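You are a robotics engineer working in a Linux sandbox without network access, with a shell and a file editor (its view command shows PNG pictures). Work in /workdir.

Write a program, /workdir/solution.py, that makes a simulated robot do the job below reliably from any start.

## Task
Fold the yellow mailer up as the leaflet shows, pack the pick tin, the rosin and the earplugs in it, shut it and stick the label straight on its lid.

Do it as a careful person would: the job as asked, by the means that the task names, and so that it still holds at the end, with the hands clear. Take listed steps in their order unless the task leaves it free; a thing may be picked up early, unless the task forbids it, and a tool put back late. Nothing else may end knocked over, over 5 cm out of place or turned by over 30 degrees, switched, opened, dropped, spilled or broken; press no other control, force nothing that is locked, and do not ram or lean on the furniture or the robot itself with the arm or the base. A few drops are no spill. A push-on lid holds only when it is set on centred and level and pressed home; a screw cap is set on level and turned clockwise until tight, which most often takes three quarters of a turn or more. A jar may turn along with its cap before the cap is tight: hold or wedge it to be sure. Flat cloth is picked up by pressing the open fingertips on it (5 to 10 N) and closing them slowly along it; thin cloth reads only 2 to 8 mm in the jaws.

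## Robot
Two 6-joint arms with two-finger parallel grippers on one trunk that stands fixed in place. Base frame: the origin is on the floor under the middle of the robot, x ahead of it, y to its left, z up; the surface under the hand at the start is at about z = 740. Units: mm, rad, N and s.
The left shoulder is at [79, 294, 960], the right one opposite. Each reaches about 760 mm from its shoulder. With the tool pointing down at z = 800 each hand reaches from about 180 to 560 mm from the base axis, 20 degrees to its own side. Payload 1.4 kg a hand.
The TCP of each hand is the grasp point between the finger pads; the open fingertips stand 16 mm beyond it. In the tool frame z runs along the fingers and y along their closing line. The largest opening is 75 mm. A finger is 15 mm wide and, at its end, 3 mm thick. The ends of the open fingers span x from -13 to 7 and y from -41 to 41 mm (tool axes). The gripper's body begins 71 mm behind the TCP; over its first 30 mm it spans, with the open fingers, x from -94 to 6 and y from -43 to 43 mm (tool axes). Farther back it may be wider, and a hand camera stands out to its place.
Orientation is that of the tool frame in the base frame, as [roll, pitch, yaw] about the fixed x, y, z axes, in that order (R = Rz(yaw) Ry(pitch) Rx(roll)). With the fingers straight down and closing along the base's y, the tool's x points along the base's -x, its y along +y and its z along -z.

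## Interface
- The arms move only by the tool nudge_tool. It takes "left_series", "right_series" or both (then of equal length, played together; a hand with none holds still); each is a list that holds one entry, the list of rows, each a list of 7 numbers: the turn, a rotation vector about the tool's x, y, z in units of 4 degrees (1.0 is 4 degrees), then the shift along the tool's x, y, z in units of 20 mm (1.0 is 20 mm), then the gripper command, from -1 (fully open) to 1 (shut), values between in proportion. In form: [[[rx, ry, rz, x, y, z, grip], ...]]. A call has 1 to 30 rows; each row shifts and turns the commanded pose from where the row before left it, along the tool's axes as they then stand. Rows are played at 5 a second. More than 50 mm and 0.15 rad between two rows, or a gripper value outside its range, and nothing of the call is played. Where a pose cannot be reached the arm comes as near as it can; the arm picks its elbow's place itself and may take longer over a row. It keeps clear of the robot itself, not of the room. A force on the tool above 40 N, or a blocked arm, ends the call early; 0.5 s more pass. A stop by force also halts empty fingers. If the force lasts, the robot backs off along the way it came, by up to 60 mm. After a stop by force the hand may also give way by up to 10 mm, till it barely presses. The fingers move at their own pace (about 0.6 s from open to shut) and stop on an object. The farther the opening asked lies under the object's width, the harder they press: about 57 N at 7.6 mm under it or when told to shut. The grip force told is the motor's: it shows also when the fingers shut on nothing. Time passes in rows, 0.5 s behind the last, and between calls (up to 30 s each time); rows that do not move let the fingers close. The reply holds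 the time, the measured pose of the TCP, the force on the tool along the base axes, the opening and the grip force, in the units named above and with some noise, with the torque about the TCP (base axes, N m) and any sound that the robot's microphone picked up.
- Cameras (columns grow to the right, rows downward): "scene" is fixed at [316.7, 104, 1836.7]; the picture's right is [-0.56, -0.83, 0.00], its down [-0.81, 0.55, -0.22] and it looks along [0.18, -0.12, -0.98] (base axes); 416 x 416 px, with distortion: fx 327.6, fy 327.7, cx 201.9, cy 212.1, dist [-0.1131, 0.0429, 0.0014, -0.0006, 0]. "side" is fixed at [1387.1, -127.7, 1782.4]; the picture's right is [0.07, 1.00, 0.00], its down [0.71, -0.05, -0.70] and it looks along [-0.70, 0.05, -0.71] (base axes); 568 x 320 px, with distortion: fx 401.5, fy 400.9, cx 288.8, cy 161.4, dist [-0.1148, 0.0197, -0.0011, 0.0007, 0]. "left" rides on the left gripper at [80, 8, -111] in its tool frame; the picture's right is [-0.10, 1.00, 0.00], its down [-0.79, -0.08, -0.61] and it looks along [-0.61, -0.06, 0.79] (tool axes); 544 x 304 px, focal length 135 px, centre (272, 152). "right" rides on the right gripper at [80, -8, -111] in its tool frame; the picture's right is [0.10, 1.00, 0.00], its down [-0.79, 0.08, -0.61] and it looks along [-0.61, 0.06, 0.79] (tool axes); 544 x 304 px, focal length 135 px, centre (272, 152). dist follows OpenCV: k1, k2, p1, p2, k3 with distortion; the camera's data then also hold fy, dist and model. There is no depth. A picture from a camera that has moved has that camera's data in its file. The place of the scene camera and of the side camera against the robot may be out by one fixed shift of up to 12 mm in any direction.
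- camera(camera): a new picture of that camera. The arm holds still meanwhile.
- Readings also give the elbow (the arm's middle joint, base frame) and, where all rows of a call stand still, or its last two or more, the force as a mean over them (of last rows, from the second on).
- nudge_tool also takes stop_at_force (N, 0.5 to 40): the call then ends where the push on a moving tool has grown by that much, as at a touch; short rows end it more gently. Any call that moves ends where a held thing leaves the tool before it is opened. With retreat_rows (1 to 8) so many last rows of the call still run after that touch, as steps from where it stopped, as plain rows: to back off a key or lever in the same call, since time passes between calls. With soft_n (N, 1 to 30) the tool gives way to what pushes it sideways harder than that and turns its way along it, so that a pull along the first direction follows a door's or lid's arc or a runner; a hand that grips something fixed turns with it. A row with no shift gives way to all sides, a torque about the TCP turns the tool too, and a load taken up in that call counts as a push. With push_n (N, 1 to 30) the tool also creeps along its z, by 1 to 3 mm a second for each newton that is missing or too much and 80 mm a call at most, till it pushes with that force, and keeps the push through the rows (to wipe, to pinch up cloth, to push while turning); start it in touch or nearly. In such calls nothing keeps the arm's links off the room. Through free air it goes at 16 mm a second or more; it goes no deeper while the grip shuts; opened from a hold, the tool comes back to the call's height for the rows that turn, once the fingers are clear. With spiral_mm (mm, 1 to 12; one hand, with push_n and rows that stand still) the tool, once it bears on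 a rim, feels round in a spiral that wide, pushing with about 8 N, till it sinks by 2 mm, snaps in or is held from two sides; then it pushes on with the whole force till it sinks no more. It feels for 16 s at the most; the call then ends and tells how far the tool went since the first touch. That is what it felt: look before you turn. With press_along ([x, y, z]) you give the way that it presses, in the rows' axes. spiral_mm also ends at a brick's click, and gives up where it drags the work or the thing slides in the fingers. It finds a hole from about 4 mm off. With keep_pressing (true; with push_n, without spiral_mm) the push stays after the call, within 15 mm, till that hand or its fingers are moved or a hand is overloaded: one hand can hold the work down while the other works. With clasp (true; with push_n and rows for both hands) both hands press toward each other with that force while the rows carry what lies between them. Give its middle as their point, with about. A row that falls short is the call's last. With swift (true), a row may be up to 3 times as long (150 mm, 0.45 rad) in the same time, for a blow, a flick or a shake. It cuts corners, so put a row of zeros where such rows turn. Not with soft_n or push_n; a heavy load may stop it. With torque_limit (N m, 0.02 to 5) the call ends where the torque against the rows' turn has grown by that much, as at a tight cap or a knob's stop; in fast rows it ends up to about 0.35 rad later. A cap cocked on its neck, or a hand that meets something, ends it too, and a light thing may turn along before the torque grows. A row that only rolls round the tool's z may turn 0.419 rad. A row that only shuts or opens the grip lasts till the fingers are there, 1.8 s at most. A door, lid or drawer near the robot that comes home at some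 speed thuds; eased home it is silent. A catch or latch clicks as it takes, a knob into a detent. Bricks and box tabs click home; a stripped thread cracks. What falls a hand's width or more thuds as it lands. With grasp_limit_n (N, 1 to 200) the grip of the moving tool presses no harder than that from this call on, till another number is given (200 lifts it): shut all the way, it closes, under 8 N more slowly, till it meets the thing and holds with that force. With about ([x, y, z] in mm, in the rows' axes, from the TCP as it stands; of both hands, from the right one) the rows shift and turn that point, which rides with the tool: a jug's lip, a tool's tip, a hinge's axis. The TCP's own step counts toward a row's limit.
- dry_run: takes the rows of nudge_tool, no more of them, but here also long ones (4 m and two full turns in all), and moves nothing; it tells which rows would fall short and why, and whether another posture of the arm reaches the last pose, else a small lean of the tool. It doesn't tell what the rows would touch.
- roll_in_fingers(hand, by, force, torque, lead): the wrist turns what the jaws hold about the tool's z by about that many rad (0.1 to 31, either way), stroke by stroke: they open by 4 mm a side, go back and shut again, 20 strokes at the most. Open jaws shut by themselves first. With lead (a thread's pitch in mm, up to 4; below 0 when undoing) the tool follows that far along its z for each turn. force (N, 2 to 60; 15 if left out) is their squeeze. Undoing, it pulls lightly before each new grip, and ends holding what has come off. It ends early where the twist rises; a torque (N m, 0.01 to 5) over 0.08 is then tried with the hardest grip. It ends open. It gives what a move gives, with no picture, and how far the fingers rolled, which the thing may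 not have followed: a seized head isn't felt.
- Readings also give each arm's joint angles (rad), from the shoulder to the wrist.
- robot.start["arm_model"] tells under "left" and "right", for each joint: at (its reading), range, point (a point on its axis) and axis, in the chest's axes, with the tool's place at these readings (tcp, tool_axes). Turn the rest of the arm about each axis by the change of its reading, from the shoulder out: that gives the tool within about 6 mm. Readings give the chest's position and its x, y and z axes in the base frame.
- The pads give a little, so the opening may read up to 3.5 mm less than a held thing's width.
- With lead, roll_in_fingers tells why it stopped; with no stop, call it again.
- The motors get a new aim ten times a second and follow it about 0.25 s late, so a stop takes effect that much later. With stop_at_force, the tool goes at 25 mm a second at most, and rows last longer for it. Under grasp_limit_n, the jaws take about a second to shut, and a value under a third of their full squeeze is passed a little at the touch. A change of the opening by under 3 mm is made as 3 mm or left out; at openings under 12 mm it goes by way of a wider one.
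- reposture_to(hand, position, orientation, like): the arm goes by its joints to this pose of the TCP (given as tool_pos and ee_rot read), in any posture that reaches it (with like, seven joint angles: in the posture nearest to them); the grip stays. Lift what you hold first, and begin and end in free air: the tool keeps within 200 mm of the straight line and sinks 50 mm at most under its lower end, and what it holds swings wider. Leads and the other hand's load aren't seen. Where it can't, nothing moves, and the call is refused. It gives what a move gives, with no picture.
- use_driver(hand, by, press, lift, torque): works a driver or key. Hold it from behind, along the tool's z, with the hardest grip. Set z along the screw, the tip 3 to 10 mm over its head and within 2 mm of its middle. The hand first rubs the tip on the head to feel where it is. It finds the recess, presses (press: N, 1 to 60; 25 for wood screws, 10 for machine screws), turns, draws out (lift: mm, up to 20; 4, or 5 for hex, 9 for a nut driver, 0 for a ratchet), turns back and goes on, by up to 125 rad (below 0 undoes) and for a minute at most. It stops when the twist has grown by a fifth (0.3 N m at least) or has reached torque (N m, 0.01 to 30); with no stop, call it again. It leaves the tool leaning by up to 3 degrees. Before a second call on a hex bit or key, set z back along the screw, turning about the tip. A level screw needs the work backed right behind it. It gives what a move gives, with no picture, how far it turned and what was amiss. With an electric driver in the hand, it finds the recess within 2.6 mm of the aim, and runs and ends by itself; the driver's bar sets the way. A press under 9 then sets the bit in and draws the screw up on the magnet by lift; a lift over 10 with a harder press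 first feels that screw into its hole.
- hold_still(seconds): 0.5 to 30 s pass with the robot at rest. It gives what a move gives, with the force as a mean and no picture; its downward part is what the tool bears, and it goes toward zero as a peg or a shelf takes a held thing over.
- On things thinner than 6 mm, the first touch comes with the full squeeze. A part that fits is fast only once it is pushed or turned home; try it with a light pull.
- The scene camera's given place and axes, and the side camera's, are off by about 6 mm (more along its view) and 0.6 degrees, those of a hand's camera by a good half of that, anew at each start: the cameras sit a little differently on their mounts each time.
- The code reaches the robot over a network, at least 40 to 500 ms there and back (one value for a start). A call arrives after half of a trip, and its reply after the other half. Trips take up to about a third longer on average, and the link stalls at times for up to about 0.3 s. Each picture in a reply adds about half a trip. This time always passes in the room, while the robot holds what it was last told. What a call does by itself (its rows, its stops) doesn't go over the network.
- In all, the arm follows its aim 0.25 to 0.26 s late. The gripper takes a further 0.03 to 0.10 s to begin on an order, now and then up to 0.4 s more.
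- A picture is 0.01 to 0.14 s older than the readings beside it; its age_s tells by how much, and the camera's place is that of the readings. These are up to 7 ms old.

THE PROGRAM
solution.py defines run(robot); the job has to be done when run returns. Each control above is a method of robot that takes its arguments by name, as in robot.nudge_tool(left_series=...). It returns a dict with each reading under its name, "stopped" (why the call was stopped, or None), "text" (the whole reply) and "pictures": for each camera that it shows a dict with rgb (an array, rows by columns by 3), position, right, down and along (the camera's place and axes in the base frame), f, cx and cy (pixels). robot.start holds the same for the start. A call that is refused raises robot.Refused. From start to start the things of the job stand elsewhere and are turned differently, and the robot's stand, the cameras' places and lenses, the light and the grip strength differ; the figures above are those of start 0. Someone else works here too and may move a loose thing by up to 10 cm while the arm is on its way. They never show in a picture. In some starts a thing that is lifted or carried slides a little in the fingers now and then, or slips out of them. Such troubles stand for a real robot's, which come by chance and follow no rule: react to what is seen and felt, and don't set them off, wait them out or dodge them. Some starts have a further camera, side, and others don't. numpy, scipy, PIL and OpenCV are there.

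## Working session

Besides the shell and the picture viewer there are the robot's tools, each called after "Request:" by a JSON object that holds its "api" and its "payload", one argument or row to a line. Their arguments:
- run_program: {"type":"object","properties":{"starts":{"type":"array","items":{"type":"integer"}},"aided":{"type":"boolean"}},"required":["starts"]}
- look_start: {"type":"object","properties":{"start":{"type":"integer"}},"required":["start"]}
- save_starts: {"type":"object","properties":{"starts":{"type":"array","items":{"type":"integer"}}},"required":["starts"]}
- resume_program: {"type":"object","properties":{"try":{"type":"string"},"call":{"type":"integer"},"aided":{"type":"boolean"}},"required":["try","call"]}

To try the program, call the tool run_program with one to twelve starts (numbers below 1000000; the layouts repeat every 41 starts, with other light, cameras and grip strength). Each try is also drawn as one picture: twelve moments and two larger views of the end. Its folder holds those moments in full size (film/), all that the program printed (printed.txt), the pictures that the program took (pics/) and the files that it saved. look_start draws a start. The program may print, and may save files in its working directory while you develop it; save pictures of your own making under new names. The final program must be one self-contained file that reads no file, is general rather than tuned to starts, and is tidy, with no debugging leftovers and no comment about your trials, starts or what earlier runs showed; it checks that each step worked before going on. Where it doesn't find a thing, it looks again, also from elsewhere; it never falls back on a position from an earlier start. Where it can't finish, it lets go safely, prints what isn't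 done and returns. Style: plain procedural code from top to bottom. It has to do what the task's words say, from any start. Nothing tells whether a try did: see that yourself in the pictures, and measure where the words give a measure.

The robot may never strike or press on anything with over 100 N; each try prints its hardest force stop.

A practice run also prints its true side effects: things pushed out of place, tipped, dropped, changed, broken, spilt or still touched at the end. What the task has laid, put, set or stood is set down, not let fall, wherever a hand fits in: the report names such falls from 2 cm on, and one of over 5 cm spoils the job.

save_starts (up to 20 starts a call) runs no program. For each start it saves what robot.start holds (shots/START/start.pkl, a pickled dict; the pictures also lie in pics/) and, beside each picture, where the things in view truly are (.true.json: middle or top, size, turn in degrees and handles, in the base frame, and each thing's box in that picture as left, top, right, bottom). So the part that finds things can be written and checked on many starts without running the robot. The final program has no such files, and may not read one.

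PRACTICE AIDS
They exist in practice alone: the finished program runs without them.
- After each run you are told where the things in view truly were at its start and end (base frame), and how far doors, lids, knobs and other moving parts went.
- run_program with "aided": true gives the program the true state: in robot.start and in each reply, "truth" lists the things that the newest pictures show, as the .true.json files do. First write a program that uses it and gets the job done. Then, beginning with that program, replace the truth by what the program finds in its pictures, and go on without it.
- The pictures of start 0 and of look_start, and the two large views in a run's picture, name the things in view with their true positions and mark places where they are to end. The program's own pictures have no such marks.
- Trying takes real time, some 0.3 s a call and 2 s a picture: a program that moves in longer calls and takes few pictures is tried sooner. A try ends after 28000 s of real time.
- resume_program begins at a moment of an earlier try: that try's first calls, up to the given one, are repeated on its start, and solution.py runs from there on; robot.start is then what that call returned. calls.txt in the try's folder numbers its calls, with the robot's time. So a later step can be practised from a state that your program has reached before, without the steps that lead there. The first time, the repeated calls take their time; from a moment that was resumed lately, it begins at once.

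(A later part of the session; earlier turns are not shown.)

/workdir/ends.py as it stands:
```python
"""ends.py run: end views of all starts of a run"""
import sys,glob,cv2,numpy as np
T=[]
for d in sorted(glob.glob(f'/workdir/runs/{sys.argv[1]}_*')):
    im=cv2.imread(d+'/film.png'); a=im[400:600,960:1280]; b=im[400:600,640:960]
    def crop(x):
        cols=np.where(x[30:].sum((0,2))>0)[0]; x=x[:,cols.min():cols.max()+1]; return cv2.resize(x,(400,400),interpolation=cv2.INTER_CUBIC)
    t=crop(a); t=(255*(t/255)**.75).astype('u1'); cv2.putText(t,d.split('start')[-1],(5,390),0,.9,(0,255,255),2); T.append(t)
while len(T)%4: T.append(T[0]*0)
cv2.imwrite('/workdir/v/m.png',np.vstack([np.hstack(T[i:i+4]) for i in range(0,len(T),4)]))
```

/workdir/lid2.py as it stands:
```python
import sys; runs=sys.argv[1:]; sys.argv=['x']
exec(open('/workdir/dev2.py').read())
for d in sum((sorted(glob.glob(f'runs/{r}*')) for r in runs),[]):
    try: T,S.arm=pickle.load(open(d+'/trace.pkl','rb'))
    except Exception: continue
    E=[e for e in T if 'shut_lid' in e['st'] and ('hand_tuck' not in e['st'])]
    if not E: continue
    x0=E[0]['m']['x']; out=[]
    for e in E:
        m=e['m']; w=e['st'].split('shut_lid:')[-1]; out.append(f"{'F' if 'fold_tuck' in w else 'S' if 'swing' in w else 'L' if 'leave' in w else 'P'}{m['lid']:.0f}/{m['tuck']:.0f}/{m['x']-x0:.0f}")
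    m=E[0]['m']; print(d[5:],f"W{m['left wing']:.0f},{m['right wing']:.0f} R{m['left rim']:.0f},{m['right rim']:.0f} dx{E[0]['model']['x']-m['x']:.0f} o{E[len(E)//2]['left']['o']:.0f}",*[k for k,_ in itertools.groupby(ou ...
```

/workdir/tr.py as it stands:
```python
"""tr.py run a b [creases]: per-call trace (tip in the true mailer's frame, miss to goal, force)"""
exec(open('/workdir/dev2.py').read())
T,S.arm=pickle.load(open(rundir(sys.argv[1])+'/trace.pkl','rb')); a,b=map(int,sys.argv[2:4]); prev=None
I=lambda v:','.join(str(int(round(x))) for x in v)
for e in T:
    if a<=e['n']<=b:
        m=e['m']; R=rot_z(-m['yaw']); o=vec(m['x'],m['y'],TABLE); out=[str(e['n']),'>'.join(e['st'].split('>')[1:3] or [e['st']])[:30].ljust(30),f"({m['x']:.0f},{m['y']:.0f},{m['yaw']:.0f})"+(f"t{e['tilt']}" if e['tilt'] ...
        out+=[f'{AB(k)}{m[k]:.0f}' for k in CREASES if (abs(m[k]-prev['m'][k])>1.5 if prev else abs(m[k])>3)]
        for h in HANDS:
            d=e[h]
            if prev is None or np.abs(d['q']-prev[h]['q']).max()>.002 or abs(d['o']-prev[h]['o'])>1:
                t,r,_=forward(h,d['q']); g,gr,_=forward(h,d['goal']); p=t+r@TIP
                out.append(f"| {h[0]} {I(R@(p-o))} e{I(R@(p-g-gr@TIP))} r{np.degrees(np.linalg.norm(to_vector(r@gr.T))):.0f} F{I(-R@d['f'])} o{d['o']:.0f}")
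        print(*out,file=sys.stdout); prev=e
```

```bash
cd /workdir; python ends.py 102; python lid2.py 101 095 094 | cut -c1-260; ls runs/102_start156 | head; grep -n "" runs/102_start156/printed.txt | head -20; wc -l runs/102_start156/calls.txt; nproc
```

```text
101_start128 W89,92 R89,82 dx-1 o49 F10/98/0 F9/109/0 F11/115/-1 S45/128/-1 S52/128/-1 S57/127/-1 S61/124/-1 P66/106/-0 P91/88/-0
101_start133 W93,93 R86,86 dx-5 o48 F12/94/0 F12/108/0 F12/113/0 F11/124/0 S44/132/2 S50/132/2 S54/132/2 S58/130/2 P64/106/4 P91/88/4
101_start142 W90,92 R87,82 dx-5 o48 F10/93/0 F10/102/0 F12/106/0 F10/115/0 S49/124/-3 S56/123/-3 S61/122/-3 S63/121/-3 P66/106/-5 P91/88/-5
101_start144 W87,89 R80,93 dx-3 o50 F10/101/0 F10/110/0 F10/115/0 S50/120/0 S60/117/0 S66/113/1 S67/113/1 P72/103/6 P91/88/6
101_start145 W90,89 R78,82 dx-3 o48 F10/101/0 F10/110/0 F10/116/0 S43/130/-2 S49/132/-2 S54/131/-2 S59/130/-2 P62/107/-4 P91/88/-4
101_start148 W92,94 R86,84 dx2 o48 F6/106/0 F7/114/0 F8/119/0 F7/126/0 S40/135/0 S46/135/0 S51/135/0 S54/133/0 P59/107/0 P91/88/0
101_start158 W87,92 R81,89 dx-4 o47 F9/97/0 F10/106/0 F11/112/0 F10/117/0 S47/124/1 S54/122/2 S64/116/2 S66/115/2 P69/105/3 P91/88/3
101_start160 W88,92 R85,81 dx-2 o48 F8/99/0 F9/109/0 F10/113/0 F10/120/0 S50/125/1 S59/122/1 S67/118/2 S68/118/2 P72/103/2 P91/88/2
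095_start43 W91,90 R87,88 dx-1 o51 F8/102/0 F7/111/0 F8/116/0 S41/132/-1 S48/132/-1 S53/132/-1 S55/131/-1 S57/130/-1 S63/127/-2 P62/107/-5 P91/88/-5
095_start46 W95,90 R74,80 dx1 o44 F6/105/0 F6/115/0 F9/115/1 F10/115/6 F11/115/11 F12/115/20 F11/113/29 F10/115/32 S62/110/46 S68/109/46 S73/105/47 P78/100/54 P92/88/54
095_start48 W86,94 R79,88 dx-2 o50 F8/100/0 F8/108/0 F10/115/0 S40/132/-3 S48/132/-3 S50/132/-3 S54/131/-3 S61/127/-3 S67/125/-3 P64/106/-4 P91/88/-4
095_start52 W88,93 R82,94 dx-2 o47 F10/97/0 F10/109/0 F12/114/0 F11/121/0 S47/126/2 S54/125/3 S62/121/3 S64/120/3 P69/104/5 P91/88/5
095_start53 W86,89 R84,93 dx-5 o47 F10/96/0 F10/105/0 F12/109/0 F9/120/0 S46/126/1 S52/126/2 S58/123/2 S62/121/2 P67/105/4 P91/88/4
095_start55 W88,90 R88,94 dx-3 o48 F12/97/0 F9/110/0 F10/115/0 F10/122/0 S46/128/1 S53/128/1 S61/126/1 S62/125/1 P64/106/2 P91/88/2
095_start58 W89,91 R87,82 dx-1 o50 F9/102/0 F9/111/0 F10/116/0 S46/127/1 S52/126/1 S59/124/1 S62/122/1 P69/105/1 P91/88/1
095_start68 W91,91 R81,83 dx1 o48 F7/102/0 F7/111/0 F8/116/0 F9/119/0 S49/126/1 S56/126/0 S62/123/0 S65/122/0 P68/105/1 P91/88/1
095_start85 W90,90 R86,81 dx-1 o50 F8/102/0 F8/111/0 F9/116/0 S46/125/1 S54/125/1 S61/123/1 P66/105/0 P91/88/0
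095_start97 W88,91 R86,82 dx-1 o47 F7/98/0 F8/106/0 F8/112/0 F9/116/0 S45/128/-1 S51/128/-1 S56/127/-1 S62/124/0 P63/106/-1 P91/88/-1
094_start39 W90,92 R88,94 dx-4 o48 F9/103/0 F9/112/0 F10/117/0 F9/126/0 S47/130/-5 S53/130/-5 S61/127/-5 S65/125/-5 P70/104/-8 P91/88/-8
094_start41 W89,88 R85,85 dx-4 o50 F8/101/0 F9/113/0 F8/116/-1 S44/126/-1 S52/125/-1 S57/124/-1 S60/122/-1 P66/106/-3 P91/88/-3
094_start42 W88,89 R83,81 dx-4 o47 F11/94/0 F10/106/0 F12/110/0 F11/116/0 S50/120/2 S58/118/2 S65/113/4 P69/104/6 P91/88/6
094_start44 W90,89 R87,88 dx-7 o48 F9/99/0 F9/108/0 F11/113/0 F10/120/0 S46/127/0 S53/126/0 S60/125/0 S62/124/0 P65/106/0 P91/88/0
094_start45 W89,89 R84,81 dx-3 o47 F9/99/0 F10/110/0 F10/115/0 F11/122/0 S46/128/-2 S52/128/-2 S57/127/-2 S61/125/-2 P65/106/-2 P91/88/-2
094_start47 W90,93 R88,80 dx-4 o48 F9/98/0 F9/106/0 F11/110/0 F9/119/0 S49/122/1 S57/121/1 S66/115/3 P72/103/4 P91/88/4
094_start49 W85,94 R86,84 dx-6 o50 F8/98/0 F9/106/0 F11/112/0 S41/132/-4 S47/131/-4 S50/132/-4 S51/131/-4 S55/129/-6 S62/126/-6 P61/107/-9 P91/88/-9
094_start50 W93,89 R88,84 dx-5 o48 F19/85/0 F21/95/0 F22/102/0 F21/114/4 S52/124/6 S58/124/7 S62/123/7 S63/122/8 P68/105/10 P91/88/10
094_start54 W91,93 R86,82 dx4 o49 F7/104/0 F7/116/0 F8/120/0 S46/130/-2 S51/130/-2 S58/128/-2 S60/127/-2 P66/106/-3 P91/88/-3
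094_start56 W89,92 R87,84 dx-1 o48 F7/99/0 F8/108/0 F9/114/0 F8/120/0 S48/126/0 S55/126/0 S62/123/0 S65/122/0 P64/106/-1 P91/88/-1
094_start57 W92,89 R78,94 dx-0 o50 F8/104/0 F8/114/0 F8/120/0 S47/129/-1 S53/128/-1 S58/127/-1 S60/126/-1 P66/106/-4 P91/88/-4
094_start66 W92,85 R86,85 dx5 o75 F5/113/0 F6/122/0 F6/126/0 S34/135/-6 S39/134/-5 S41/135/-4 S41/134/-4 S42/134/-5 S45/135/-5 S47/135/-4 S48/100/-1 S21/64/-6 P20/65/-6 F32/93/34 F35/98/34 F36/104/34 F37/110/52 F36/120/68 F35/126/82 S62/126/86 S67/126/86 S71/1
calls.txt
film
film.png
pics
printed.txt
solution.py
1:packing the pick tin: the fingers do not hold the pick tin
2:shutting the lid: the lid does not go down
3:Stopped: shutting the lid. Not done: shut box, label box.
759 runs/102_start156/calls.txt
2
```

View /workdir/v/m.png

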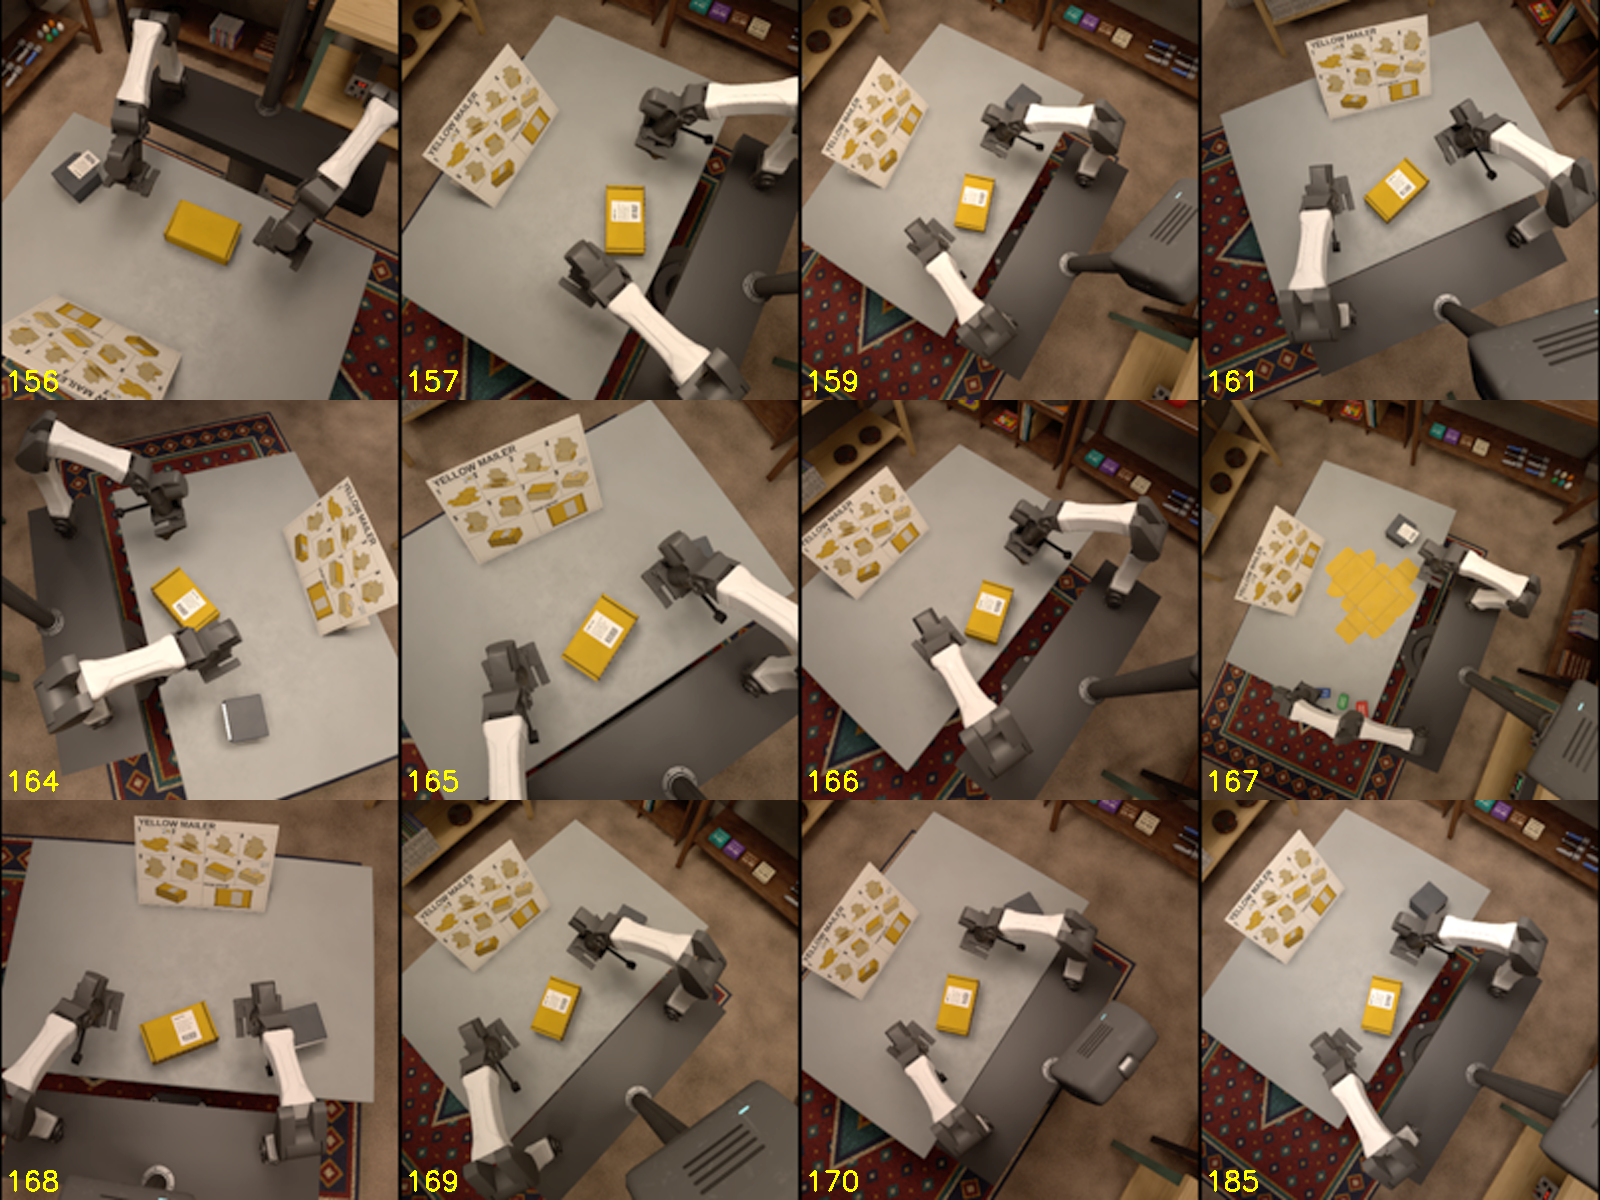

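```bash
cd /workdir; sed -n 1,140p src/20_vision.py; grep -n "shutting\|stage" runs/101_start148/out.txt runs/094_start66/out.txt
```

```text
# ---------------------------------------------------------------- the mailer
# Its frame: origin on the table under the middle of the bottom, x toward the lid, y to the left.

CARD = 3.0
DEPTH, WIDTH, HEIGHT = 59.0, 103.4, 74.0    # from the middle to the bottom's creases; height of a wall
TOP = HEIGHT + 1                            # of the shut lid

Panel = namedtuple('Panel', 'parent crease outward outline')


def mirrored(half):
    return half + [(x, -y) for x, y in reversed(half)]


def cut_blank():
    """The panels of the flat blank, each after the one that it hangs on."""
    panels = {
        'bottom': Panel(None, None, None, mirrored([(-DEPTH, WIDTH), (DEPTH, WIDTH)])),
        'front': Panel('bottom', (-DEPTH, 0), (-1, 0), mirrored([(-132.5, 11), (-132.5, 100), (-DEPTH, 100)])),
        'back': Panel('bottom', (DEPTH, 0), (1, 0), mirrored([(DEPTH, 100), (132.7, 100)])),
        'lid': Panel('back', (132.7, 0), (1, 0), mirrored([(132.7, 92), (248.3, 92)])),
        'tuck': Panel('lid', (248.3, 0), (1, 0), mirrored([(248.3, 87), (296, 87), (310, 81), (315, 68)]))}
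    ear = [(62, 100), (62, 151), (66, 155), (115, 155), (128.5, 131), (131, 100)]
    wing = [(137, 92), (139.5, 108), (149, 125), (165, 142), (184, 156), (219, 156), (241, 92)]
    for hand, side in SIDE.items():
        for name, parent, outline in (
                ('front ear', 'front', [(-x, y) for x, y in ear]), ('back ear', 'back', ear), ('wing', 'lid', wing),
                ('outer', 'bottom', [(-60, WIDTH), (-60, 177.4), (60, 177.4), (60, WIDTH)]),
                ('rim', hand + ' outer', [(-58, 177.4), (-58, 184.1), (58, 184.1), (58, 177.4)]),
                ('inner', hand + ' rim', [(-56, 184.1), (-53.5, 257), (53.5, 257), (56, 184.1)])):
            outline = [(x, side * y) for x, y in outline]
            panels[f'{hand} {name}'] = Panel(parent, (0, outline[0][1]), (0, side), outline)
    return panels


PANELS = cut_blank()
CREASES = list(PANELS)[1:]
SWINGS = {'inner': (0, 181), 'wing': (-24, 111), 'lid': (1, 92), 'tuck': (0, 151)}   # others swing from 0 to 110


def flat_mailer(x, y, yaw):
    return {'x': x, 'y': y, 'yaw': yaw, **dict.fromkeys(CREASES, 0.0)}


def unfold(mailer):
    """For each panel, the turn and shift that take its place in the blank to its place in the room."""
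    frames = {'bottom': (rot_z(mailer['yaw']), vec(mailer['x'], mailer['y'], TABLE + CARD / 2))}
    for name in CREASES:
        panel = PANELS[name]
        rot, shift = frames[panel.parent]
        bend = turn((panel.outward[1], -panel.outward[0], 0), np.radians(mailer[name]))
        pivot = vec(*panel.crease, 0)
        frames[name] = rot @ bend, shift + rot @ (pivot - bend @ pivot)
    return frames


def on_panel(name, x, y, z=0, mailer=None):
    """The place in the room of a point of the blank; z is its height over the card's middle."""
    rot, shift = unfold(mailer or S.mailer)[name]
    return shift + rot @ (x, y, z)


def edge_samples():
    """Points along the panels' edges: panel number, place in the blank, direction out of the panel."""
    numbers, points, normals = [], [], []
    for number, panel in enumerate(PANELS.values()):
        corners = np.array(panel.outline, float)
        for start, end in zip(corners, np.roll(corners, -1, axis=0)):
            length = np.linalg.norm(end - start)
            normal = vec(end[1] - start[1], start[0] - end[0]) / length
            normal *= np.sign(normal @ (start - corners.mean(axis=0)))
            count = int(length / 6) if length > 12 and abs(start[0] + 132.5) + abs(length - 22) > 1 else 0
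            for share in (np.arange(count) + 0.5) / max(count, 1):
                numbers.append(number)
                points.append([*(start + share * (end - start)), 0])
                normals.append([*normal, 0])
    return np.array(numbers), np.array(points), np.array(normals)


EDGE_PANEL, EDGE_POINT, EDGE_NORMAL = edge_samples()


def placed(mailer, numbers, points):
    rots, shifts = map(np.array, zip(*unfold(mailer).values()))
    return np.einsum('nij,nj->ni', rots[numbers], points) + shifts[numbers]


def card_hits(mailer, origin, targets):
    """For rays from origin through the targets, the share of the way at which each panel is met."""
    hits = np.full((len(PANELS), len(targets)), np.inf)
    for number, (name, (rot, shift)) in enumerate(unfold(mailer).items()):
        start, way = (origin - shift) @ rot, (targets - origin) @ rot
        share = -start[2] / np.where(np.abs(way[:, 2]) < 1e-9, 1e-9, way[:, 2])
        corners = np.array(PANELS[name].outline, float)
        sides = np.roll(corners, -1, axis=0) - corners
        offsets = (start[:2] + share[:, None] * way[:, :2])[:, None] - corners
        cross = sides[:, 0] * offsets[..., 1] - sides[:, 1] * offsets[..., 0]
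        inside = ((cross >= 0).all(axis=1) | (cross <= 0).all(axis=1)) & (share > 0)
        hits[number, inside] = share[inside]
    return hits


# ---------------------------------------------------------------- pictures

def develop(camera, picture):
    """A picture with its camera's data, maps of brightness and yellow, and votes for card (1) or against (-1)."""
    view = SimpleNamespace(camera=camera, rgb=picture['rgb'].astype(np.float32), lens=picture.get('dist'),
                           focus=vec(picture['f'], picture.get('fy', picture['f'])),
                           centre=vec(picture['cx'], picture['cy']))
    axes = np.array([picture['right'], picture['down'], picture['along']]).T
    view.place, view.axes = np.array(picture['position']), Rotation.from_matrix(axes).as_matrix()
    if camera in HANDS:
        tcp, rot = read_pose(camera)
        view.joints, view.seat = read_joints(camera), (rot.T @ (view.place - tcp), rot.T @ view.axes)
        view.place, view.axes = camera_pose(view, S.arm[camera].offset, S.arm[camera].mount)
    red, green, blue = np.moveaxis(view.rgb, 2, 0)
    view.bright, view.chroma = (red + green) / 2, (red + green) / 2 - blue
    view.yellow = (view.chroma > 0.5 * view.bright + 5) & (green > 0.55 * red) & (green < 1.1 * red)
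    red, green, blue = np.moveaxis(cv2.blur(view.rgb, (3, 3)), 2, 0)
    view.yellow |= ((blue < green * (0.25 + view.bright / 700) - 1)
                    & (green > np.maximum(7, 0.33 * red)) & (green < 1.1 * red))
    view.free = ~behind_arms(view) | view.yellow
    view.votes = np.where(view.yellow, 1, -1.0 * view.free * np.clip(view.bright / 60, 0.3, 1))
    return view


def behind_arms(view):
    """The pixels in which an arm may be."""
    mask = np.zeros(view.bright.shape, np.uint8)
    for hand in HANDS:
        centres, radii = balls_at(hand, read_joints(hand) + S.arm[hand].offset)
        for centre, radius in zip(centres[0], radii + 3):
            sight = centre - view.place
            if sight @ view.axes[:, 2] > radius + 10:
                across = radius * unit(np.cross(sight, view.axes[:, 1] + 0.01))
                ring = [centre + turn(unit(sight), angle) @ across for angle in np.arange(0, 6.2, 0.7)]
                cv2.fillConvexPoly(mask, project(view, np.array(ring)).astype(np.int32), 1)
    return mask > 0
runs/101_start148/out.txt:8:== 108 t159 r146 stage raise_walls
runs/101_start148/out.txt:16:== 207 t358 r462 stage fold_ears
runs/101_start148/out.txt:32:== 346 t660 r915 stage fold_sides
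runs/101_start148/out.txt:48:== 525 t1042 r1539 stage pack_items
runs/101_start148/out.txt:63:== 609 t1186 r1705 stage shut_box
runs/101_start148/out.txt:68:== 650 t1285 r1883 shutting the lid
runs/101_start148/out.txt:71:== 694 t1365 r2035 stage label_box
runs/094_start66/out.txt:8:== 107 t183 r148 stage raise_walls
runs/094_start66/out.txt:17:== 227 t440 r469 stage fold_ears
runs/094_start66/out.txt:35:== 387 t826 r917 stage fold_sides
runs/094_start66/out.txt:50:== 558 t1224 r1471 stage pack_items
runs/094_start66/out.txt:65:== 638 t1386 r1656 stage shut_box
runs/094_start66/out.txt:70:== 678 t1495 r1836 shutting the lid
runs/094_start66/out.txt:71:  MSG shutting the lid: the lid does not go down
runs/094_start66/out.txt:73:== 726 t1587 r1995 shutting the lid
runs/094_start66/out.txt:77:== 779 t1688 r2154 stage label_box
```

```bash
cd /workdir; python tr.py 101_start148 650 692 | cut -c1-200; echo; python tr.py 094_start66 678 722 | cut -c1-200; echo;  python tr.py 101_start144 722 765 | cut -c1-200
```

```text
651 shut_lid:126>hand_tuck_over:70 (385,11,-0) front89 back90 LFE90 LBE90 LW92 LO90 LR86 LI94 RFE90 RBE90 RW94 RO90 RR84 RI96 | l 6,217,160 e-1,1,0 r0 F-2,0,1 o75 | r 63,-112,246 e-1,0,-1 r0 F3,-1,-1 
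652 shut_lid:126>hand_tuck_over:70 (385,11,-0) | r 63,-101,243 e-2,1,-3 r0 F-2,1,1 o45
653 shut_lid:126>hand_tuck_over:70 (385,11,-0) | r 63,-101,243 e-1,0,-2 r1 F0,-1,-1 o45
654 shut_lid:126>hand_tuck_over:70 (385,11,-0) | r 65,-101,246 e1,0,1 r0 F1,0,0 o45
655 shut_lid:126>hand_tuck_over:70 (385,11,-0) | r 64,-63,237 e-1,1,0 r1 F2,1,0 o45
656 shut_lid:126>hand_tuck_over:70 (385,8,3) | l 17,219,160 e-1,1,0 r0 F-2,0,0 o75 | r 61,-63,238 e0,1,0 r1 F2,0,0 o2
657 shut_lid:126>hand_tuck_over:71 (386,8,2) lid3 tuck11 | r 40,-62,235 e-4,0,0 r2 F-2,2,-4 o2
658 shut_lid:126>hand_tuck_over:71 (390,10,1) lid5 tuck27 | r 25,-63,231 e0,0,1 r3 F0,1,-5 o2
659 shut_lid:126>hand_tuck_over:71 (390,11,1) tuck46 | l 4,216,160 e-2,0,0 r0 F-2,0,0 o75 | r 11,-64,219 e1,-1,0 r1 F1,1,-7 o2
660 shut_lid:126>hand_tuck_over:71 (390,10,1) lid7 tuck62 | r 0,-62,207 e0,0,0 r0 F2,1,-7 o2
661 shut_lid:126>hand_tuck_over:71 (390,10,1) tuck78 | r -7,-63,192 e-1,-1,1 r0 F1,1,-7 o2
662 shut_lid:126>hand_tuck_over:71 (393,8,3)t2z4 lid12 tuck92 | l 8,218,159 e-2,0,-1 r0 F-2,0,-1 o75 | r -16,-59,181 e-2,1,4 r1 F0,0,-5 o2
663 shut_lid:126>hand_tuck_over:71 (393,8,3)t2z4 | r -16,-59,181 e-2,1,4 r1 F1,-1,-6 o2
664 shut_lid:126>hand_tuck_over:71 (393,8,3)t2z4 | r -16,-58,182 e-2,2,5 r1 F0,1,-5 o2
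666 shut_lid:126>hand_tuck_over:74 (393,8,3)t2z4 | l 26,4,215 e0,3,-3 r0 F2,-1,1 o75
667 shut_lid:126>hand_tuck_over:75 (393,8,3)t2z4 | l 31,4,190 e0,2,-3 r0 F0,1,-1 o75
668 shut_lid:126>hand_tuck_over:76 (393,8,3)t2z4 | l 30,2,191 e-1,0,-2 r0 F0,0,1 o75
669 shut_lid:126>hand_tuck_over:77 (393,8,3)t2z4 | l 23,1,187 e0,-1,2 r1 F-1,0,-4 o55 | r -16,-58,180 e-2,2,3 r2 F0,0,-4 o2
671 shut_lid:126>hand_tuck_over:79 (393,10,2) lid6 tuck97 RW96 | l 24,1,186 e2,1,1 r1 F-1,0,-3 o55 | r -8,-63,186 e-2,1,7 r2 F2,0,-3 o21
672 shut_lid:126>hand_tuck_over:80 (393,10,2) RW94 | l 24,1,186 e2,1,1 r1 F0,0,-3 o55 | r -19,-121,177 e-2,1,0 r1 F-2,-1,2 o21
673 shut_lid:126>hand_tuck_over:81 (393,10,2) | l 24,2,185 e2,1,0 r1 F0,0,-3 o55 | r -5,-216,161 e0,0,1 r0 F0,1,1 o75
674 shut_lid:127>fold_tuck:89      (393,10,2) tuck106 | l 23,5,177 e0,5,-6 r1 F3,-1,-3 o55 | r -5,-216,161 e0,0,1 r0 F0,0,2 o75
675 shut_lid:127>fold_tuck:89      (393,10,2) tuck114 | l 23,6,167 e-1,6,-11 r2 F1,0,-2 o55
676 shut_lid:127>fold_tuck:89      (393,10,2) tuck119 | l 24,6,164 e0,5,-10 r2 F0,0,-4 o50
678 shut_lid:127>fold_tuck:89      (393,10,2) tuck126 | l 29,6,161 e-2,4,-10 r1 F4,0,-2 o47 | r -5,-216,161 e0,0,1 r0 F0,0,1 o75
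680 shut_lid:128>swing_lid:100     (393,10,2) lid40 tuck135 | l -7,0,116 e11,-1,10 r3 F1,-1,-5 o48 | r -5,-216,162 e1,0,2 r0 F0,0,1 o75
681 shut_lid:128>swing_lid:104     (393,10,2) lid46 | l -10,0,110 e11,-1,11 r3 F-2,0,-2 o48
682 shut_lid:128>swing_lid:104     (393,10,2) lid51 | l -12,0,103 e9,-1,10 r3 F1,0,-5 o48 | r -5,-216,162 e1,0,2 r0 F0,1,0 o75
683 shut_lid:128>swing_lid:104     (393,10,2) lid54 tuck133 | l -14,0,100 e7,-1,7 r3 F1,0,-6 o48
685 shut_lid:129                   (393,11,2) lid59 tuck107 | l -24,-1,103 e11,-2,5 r3 F0,0,-3 o74
687 shut_lid:132                   (393,11,2) lid91 tuck88 | l -42,0,73 e-3,-1,-4 r0 F1,0,-13 o74 | r -4,-217,163 e1,1,3 r1 F0,0,1 o75
688 shut_lid:134                   (393,11,2) | r -5,-216,163 e1,1,3 r0 F0,0,1 o75
689 shut_lid:135                   (393,11,2) | l -2,1,137 e0,0,0 r0 F2,0,1 o74
690 attempt:82><lambda             (393,11,2) | l 18,214,162 e0,0,2 r0 F0,0,0 o74
691 attempt:82><lambda             (393,11,2) | r 1,-216,158 e-2,0,-2 r0 F2,1,0 o75

679 shut_lid:125>hand_tuck_over:69 (383,10,-0) front89 back90 LFE90 LBE90 LW92 LO90 LR86 LI94 RFE90 RBE90 RW92 RO90 RR85 RI94 | l 4,216,161 e0,1,1 r0 F-1,0,0 o75 | r 66,-111,246 e-1,1,-2 r1 F2,1,-1 o4
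680 shut_lid:125>hand_tuck_over:69 (383,10,-0) | l 3,216,161 e-1,1,1 r0 F0,0,0 o75 | r 66,-100,242 e0,0,-3 r1 F-3,2,1 o45
681 shut_lid:125>hand_tuck_over:69 (383,10,-0) | r 66,-101,247 e-1,-1,1 r0 F1,-1,1 o45
682 shut_lid:125>hand_tuck_over:69 (383,10,-0) | r 66,-100,245 e-1,0,0 r0 F3,0,-1 o45
683 shut_lid:125>hand_tuck_over:69 (383,10,-0) | r 68,-63,237 e1,0,-1 r1 F2,0,0 o45
684 shut_lid:125>hand_tuck_over:69 (381,7,3) lid-3 | r 66,-63,237 e1,0,-1 r1 F1,0,-1 o2
685 shut_lid:125>hand_tuck_over:70 (381,7,3) lid3 tuck11 | r 44,-63,235 e-3,-1,-1 r3 F-1,1,-4 o2
686 shut_lid:125>hand_tuck_over:70 (387,10,2) lid5 tuck27 | r 26,-64,230 e0,-1,0 r3 F0,0,-6 o2
687 shut_lid:125>hand_tuck_over:70 (388,10,1) tuck46 | r 14,-63,219 e2,-1,0 r1 F1,1,-7 o2
688 shut_lid:125>hand_tuck_over:70 (387,10,1) lid7 tuck62 | l 3,216,161 e-1,1,1 r0 F0,1,0 o75 | r 2,-63,207 e0,-1,0 r0 F1,1,-6 o2
689 shut_lid:125>hand_tuck_over:70 (387,10,1) tuck79 | r -4,-63,192 e0,0,0 r0 F0,2,-6 o2
690 shut_lid:125>hand_tuck_over:70 (391,9,3)t2z3 lid13 tuck90 | r -16,-60,179 e-3,1,2 r1 F1,1,-6 o2
691 shut_lid:125>hand_tuck_over:70 (391,9,3)t2z3 | r -16,-60,179 e-3,0,2 r1 F0,1,-5 o2
692 shut_lid:125>hand_tuck_over:70 (391,9,3)t2z3
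694 shut_lid:125>hand_tuck_over:73 (392,9,3)t2z3 | l 29,3,217 e1,0,0 r0 F2,-2,0 o75
695 shut_lid:125>hand_tuck_over:74 (392,9,3)t2z3 | l 32,1,195 e-1,-1,2 r1 F-1,0,-2 o75 | r -17,-60,179 e-3,0,2 r1 F1,0,-5 o2
696 shut_lid:125>hand_tuck_over:76 (392,9,3)t2z3 | l 25,-1,195 e0,-4,10 r2 F-1,0,-6 o55 | r -16,-60,178 e-2,0,1 r1 F1,1,-4 o2
698 shut_lid:125>hand_tuck_over:78 (391,10,3) lid5 tuck101 RW97 | l 28,1,191 e2,0,6 r1 F-1,0,-3 o55 | r -4,-62,185 e-2,0,6 r2 F2,1,-3 o21
699 shut_lid:125>hand_tuck_over:79 (391,10,3) RW85 | l 28,2,190 e2,0,5 r1 F0,1,-4 o55 | r -15,-120,177 e-1,1,0 r1 F-2,0,2 o22
700 shut_lid:125>hand_tuck_over:80 (391,10,3) | l 27,2,189 e1,0,4 r1 F0,0,-4 o55 | r -5,-215,160 e0,1,0 r0 F1,1,2 o75
701 shut_lid:126>fold_tuck:88      (391,10,3) tuck113 | l 26,5,177 e0,4,-6 r1 F1,0,-4 o55 | r -5,-215,161 e0,1,1 r0 F0,1,2 o75
702 shut_lid:126>fold_tuck:88      (391,10,3) tuck122 | l 27,6,166 e-1,5,-12 r2 F1,0,-2 o55
703 shut_lid:126>fold_tuck:88      (391,10,3) tuck126 | l 27,6,163 e0,5,-10 r2 F0,1,-4 o50
705 shut_lid:127>swing_lid:99      (385,9,3) lid34 tuck135 RW88 | l -1,1,121 e13,0,14 r4 F1,-2,-6 o51 | r 1,-214,161 e1,1,1 r0 F0,0,0 o75
706 shut_lid:127>swing_lid:103     (385,8,3) lid39 | l -5,1,115 e13,0,16 r4 F2,-1,-8 o51
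707 shut_lid:127>swing_lid:103     (386,8,3) lid41 | l -5,-1,113 e14,-2,19 r5 F3,-2,-7 o51
708 shut_lid:127>swing_lid:103     (386,8,3) | l -5,0,113 e14,-1,19 r5 F3,-3,-10 o51 | r 0,-212,162 e1,1,2 r0 F1,-1,1 o75
710 shut_lid:127>swing_lid:103     (385,8,2) | l -4,2,112 e16,0,18 r5 F-1,1,-7 o51
711 shut_lid:127>swing_lid:103     (385,8,-0) lid45 | l -5,1,109 e16,0,19 r6 F4,-3,-10 o51
713 shut_lid:127>swing_lid:103     (385,8,-0) | l -6,1,109 e17,0,19 r6 F2,0,-8 o51
714 shut_lid:127>swing_lid:103     (386,8,-1) lid47 | l -7,1,107 e17,0,20 r6 F3,-1,-11 o51
716 shut_lid:127>swing_lid:109     (390,9,-3) tuck100 | l -16,0,99 e-6,1,-8 r2 F2,-1,-9 o75 | r 20,-212,162 e2,1,2 r0 F0,0,1 o75
717 shut_lid:127>swing_lid:109     (385,10,-2) lid21 tuck64 | l -13,0,199 e-2,1,0 r0 F0,0,1 o75 | r 21,-213,163 e2,1,3 r0 F0,1,1 o75
718 withdraw:72                    (385,10,-2) | l -12,0,200 e0,0,1 r0 F0,0,2 o75
719 withdraw:76                    (385,11,-2) | l -28,25,241 e0,0,3 r0 F-1,0,2 o75
720 withdraw:72                    (385,11,-2)
721 attempt:81><lambda             (385,11,-2) | l 8,185,178 e9,-27,18 r13 F1,0,0 o75 | r 21,-214,163 e0,1,0 r0 F1,1,0 o75
722 attempt:81><lambda             (385,11,-2) | l -1,214,160 e0,2,0 r0 F1,-1,0 o75 | r 22,-214,163 e0,0,0 r0 F0,1,1 o75

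723 shut_lid:126>hand_tuck_over:70 (385,13,-1) front89 back90 LFE90 LBE90 LW88 LO90 LR80 LI100 RFE90 RBE90 RW94 RO90 RR93 RI86 | l 0,217,160 e-1,0,0 r0 F-1,1,-1 o75 | r 69,-109,247 e1,0,-1 r0 F0,2,0 o
724 shut_lid:126>hand_tuck_over:70 (385,13,-1) | r 65,-98,244 e-2,0,-1 r0 F-3,1,0 o45
725 shut_lid:126>hand_tuck_over:70 (385,13,-1) | r 67,-99,244 e-1,-1,-1 r0 F5,-1,0 o45
726 shut_lid:126>hand_tuck_over:70 (385,13,-1) | r 67,-97,245 e0,0,0 r1 F0,1,0 o45
727 shut_lid:126>hand_tuck_over:70 (385,13,-1) | r 67,-61,237 e0,0,0 r1 F3,0,0 o45
728 shut_lid:126>hand_tuck_over:70 (386,9,3) | r 62,-62,237 e1,0,-1 r1 F1,0,-1 o2
729 shut_lid:126>hand_tuck_over:71 (388,10,2) lid4 tuck10 | r 41,-62,234 e-2,-1,-1 r3 F-3,2,-3 o2
730 shut_lid:126>hand_tuck_over:71 (390,11,1) lid6 tuck26 | l 3,219,160 e-1,0,0 r0 F-2,0,-1 o75 | r 24,-61,230 e0,-2,1 r2 F1,2,-5 o2
731 shut_lid:126>hand_tuck_over:71 (391,12,1) lid8 tuck43 | l 1,218,160 e-2,0,0 r0 F-1,0,0 o75 | r 8,-62,220 e-1,-1,0 r1 F1,1,-6 o2
732 shut_lid:126>hand_tuck_over:71 (391,13,1) lid11 tuck59 | r -5,-62,208 e-3,-1,1 r0 F1,1,-6 o2
733 shut_lid:126>hand_tuck_over:71 (392,13,1) tuck77 | r -11,-62,194 e-1,-1,2 r1 F2,2,-6 o2
734 shut_lid:126>hand_tuck_over:71 (393,12,1)t1z2 lid13 tuck92 | r -14,-60,182 e0,0,5 r1 F0,0,-5 o3
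735 shut_lid:126>hand_tuck_over:71 (393,12,1)t1z2 | r -14,-60,181 e-1,0,4 r1 F0,1,-6 o3
736 shut_lid:126>hand_tuck_over:71 (393,12,1)t1z2
738 shut_lid:126>hand_tuck_over:74 (393,12,1)t1z2 | l 27,4,219 e3,-1,2 r0 F2,-2,1 o75 | r -13,-60,181 e0,0,4 r1 F0,1,-5 o3
739 shut_lid:126>hand_tuck_over:75 (393,12,1)t1z2 | l 29,6,191 e-1,0,-2 r0 F1,0,-1 o75
740 shut_lid:126>hand_tuck_over:77 (393,13,1)t1z2 | l 20,6,182 e-1,1,-2 r1 F-1,1,-4 o55 | r -13,-61,180 e0,0,3 r2 F0,1,-4 o3
742 shut_lid:126>hand_tuck_over:79 (397,13,3) lid10 tuck96 RW103 | l 17,6,181 e0,2,-3 r1 F-2,1,-3 o55 | r -14,-58,185 e-2,1,5 r3 F2,1,-3 o22
743 shut_lid:126>hand_tuck_over:80 (397,13,3) RW89 | r -27,-117,175 e-2,0,-1 r1 F-2,-1,3 o22
744 shut_lid:126>hand_tuck_over:81 (397,13,3) | l 17,6,181 e0,2,-4 r1 F-1,0,-3 o55 | r -17,-211,161 e-1,1,1 r0 F-1,0,2 o75
745 shut_lid:127>fold_tuck:89      (397,13,3) tuck101 | l 18,8,176 e0,4,-7 r1 F-1,0,-4 o55
746 shut_lid:127>fold_tuck:89      (397,13,3) tuck110 | l 19,8,166 e-1,4,-12 r2 F3,0,-2 o55
747 shut_lid:127>fold_tuck:89      (397,13,3) tuck115 | l 20,8,164 e2,4,-10 r2 F-1,0,-4 o50 | r -16,-210,161 e-1,1,1 r0 F0,1,2 o75
749 shut_lid:128>swing_lid:100     (397,13,3) lid50 tuck120 | l -22,4,115 e8,-1,8 r2 F0,-1,-3 o50
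750 shut_lid:128>swing_lid:104     (397,13,3) lid60 tuck117 | l -27,3,103 e5,-2,4 r1 F0,-1,-4 o51
751 shut_lid:128>swing_lid:104     (398,13,3) lid66 tuck113 | l -31,4,95 e2,-1,1 r1 F1,-1,-4 o50
752 shut_lid:128>swing_lid:104     (398,13,3) | l -31,4,94 e1,-1,0 r1 F-1,0,-4 o51
754 shut_lid:129                   (403,10,3) lid72 tuck103 | l -37,6,98 e7,1,-1 r1 F1,-1,-3 o74 | r -22,-207,162 e0,1,2 r0 F0,0,1 o75
756 shut_lid:132                   (403,10,3) lid91 tuck88 | l -55,8,74 e-6,3,-3 r1 F0,0,-13 o74 | r -21,-207,163 e0,1,3 r0 F0,0,1 o75
757 shut_lid:134                   (403,10,3) | l -55,7,75 e-6,2,-3 r1 F1,-1,-13 o74 | r -21,-207,163 e0,1,3 r0 F0,0,1 o75
758 shut_lid:135                   (403,10,3) | l -12,4,138 e0,-1,1 r0 F0,-1,2 o74
759 attempt:82><lambda             (403,10,3) | l 16,217,159 e3,0,-1 r0 F-1,0,1 o74
760 attempt:82><lambda             (403,10,3) | l 16,217,159 e3,0,-1 r0 F0,1,1 o74 | r -13,-211,161 e-1,1,1 r0 F2,0,1 o75
764 stick_label:72>put_at:190      (403,10,3) | l 2,83,108 e0,1,-1 r0 F3,-1,0 o0
765 stick_label:72>put_at:190      (403,10,3) | l 1,81,108 e-1,-1,-1 r0 F2,-2,0 o0 | r 1,-71,109 e-3,3,0 r0 F3,2,1 o0
```

```bash
cd /workdir; cat mont.py; ls runs/102_start156/pics | grep png | tail -60 | tr '\n' ' '; sed -n 640,759p runs/102_start156/calls.txt | cut -c1-110 | grep -v nudge
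```

```text
"""mont.py run sel [t|m|v]: montage; sel = slice of the log or call numbers; overlay: truth, model before, vision"""
exec(open('/workdir/dev2.py').read())
def montage(sel,how='',cols=3,path='/workdir/v/m.png'):
    Ts=[]
    for e in sel:
        S.reading=e['reading']; S.arm=e['arm']; v=develop(e['cam'],e['pic']); im=(255*(e['pic']['rgb']/255)**.75).astype('u1').copy(); M=np.float32([[1,0,0],[0,1,0]])
        if e['cam'] in('side','scene'):
            m=e['mailer'] or dict(x=380,y=0); u=project(v,vec(m['x']+20,m['y'],800)); k=2.2*400/v.focus[0]*np.linalg.norm(v.place-(380,0,800))/1200
            M=np.float32([[k,0,272-k*u[0]],[0,k,152-k*u[1]]]); im=cv2.warpAffine(im,M,(544,304),flags=cv2.INTER_CUBIC)
        if how and e['mailer']:
            m=e['fit'] if how=='v' else true_mailer(e['truth'],e['off'],e['mailer']) if how=='t' else e['mailer']
            for u in outline_in(v,m)[2]@M[:,:2].T+M[:,2]:
                if 0<=u[0]<543 and 0<=u[1]<303: im[int(round(u[1])),int(round(u[0]))]=(0,0,255)
        cv2.putText(im,f"{e['n']} {e['cam']} {e['tag']}",(3,15),0,.5,(0,255,255)); Ts.append(im)
    n=cols if len(Ts)>4 or len(Ts)==3 else min(2,len(Ts))
    while len(Ts)%n: Ts.append(Ts[0]*0)
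    cv2.imwrite(path,np.vstack([np.hstack(Ts[i:i+n]) for i in range(0,len(Ts),n)])[...,::-1])
def load_log(run): return pickle.load(open(sorted(glob.glob(f'/workdir/runs/{run}*'))[0]+'/log.pkl','rb'))
if sys.argv[0].endswith('mont.py'):
    L=load_log(sys.argv[1]); a=sys.argv[2]
    montage(eval('L['+a+']') if ':' in a else [e for e in L if str(e['n']) in a.split(',')],(sys.argv+[''])[3])
377_left.png 378_right.png 401_left.png 402_right.png 422_left.png 423_right.png 460_left.png 461_right.png 484_left.png 485_right.png 504_left.png 505_right.png 539_left.png 540_right.png 542_left.png 544_left.png 548_left.png 568_left.png 569_right.png 571_left.png 574_left.png 579_left.png 592_left.png 593_right.png 595_left.png 599_left.png 617_left.png 618_right.png 620_left.png 623_left.png 640_left.png 641_right.png 660_left.png 661_right.png 681_left.png 682_right.png 699_left.png 709_right.png 715_right.png 718_right.png 721_right.png 732_left.png 733_right.png 736_left.png 737_right.png 752_left.png 763_right.png 765_right.png 767_right.png 772_right.png 780_left.png 781_right.png 790_left.png 791_right.png 800_left.png 801_right.png 811_left.png 812_right.png 821_left.png 822_right.png 647 1417.2 s camera
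653 1426.2 s camera
656 1429.5 s camera
659 1432.6 s camera
666 1448.2 s reposture_to
668 1450.4 s reposture_to
669 1450.6 s camera
670 1450.9 s camera
673 1454.9 s camera
674 1455.2 s camera
689 1482.3 s camera
700 1505.5 s camera
702 1507.8 s camera
704 1510.2 s camera
709 1518.4 s camera
712 1533.7 s hold_still
716 1541.0 s camera
717 1541.3 s camera
721 1557.3 s hold_still
726 1564.8 s camera
727 1565.1 s camera
731 1580.4 s hold_still
736 1587.9 s camera
737 1588.2 s camera
741 1604.2 s hold_still
746 1611.7 s camera
747 1612.0 s camera
751 1627.3 s hold_still
756 1634.8 s camera
757 1635.2 s camera
```

```bash
cd /workdir; python - <<'E'
import cv2,numpy as np
N='681_left 682_right 699_left 709_right 715_right 721_right 732_left 733_right 752_left 763_right 767_right 772_right'.split()
T=[]
for n in N:
    im=cv2.imread(f'runs/102_start156/pics/{n}.png'); im=(255*(im/255)**.75).astype('u1'); im=cv2.resize(im[20:250,120:424],None,fx=1.75,fy=1.75,interpolation=cv2.INTER_CUBIC); cv2.putText(im,n,(3,15),0,.5,(0,255,255)); T.append(im)
cv2.imwrite('v/m.png',np.vstack([np.hstack(T[i:i+3]) for i in range(0,12,3)]))
E
```

```text
(no output)
```

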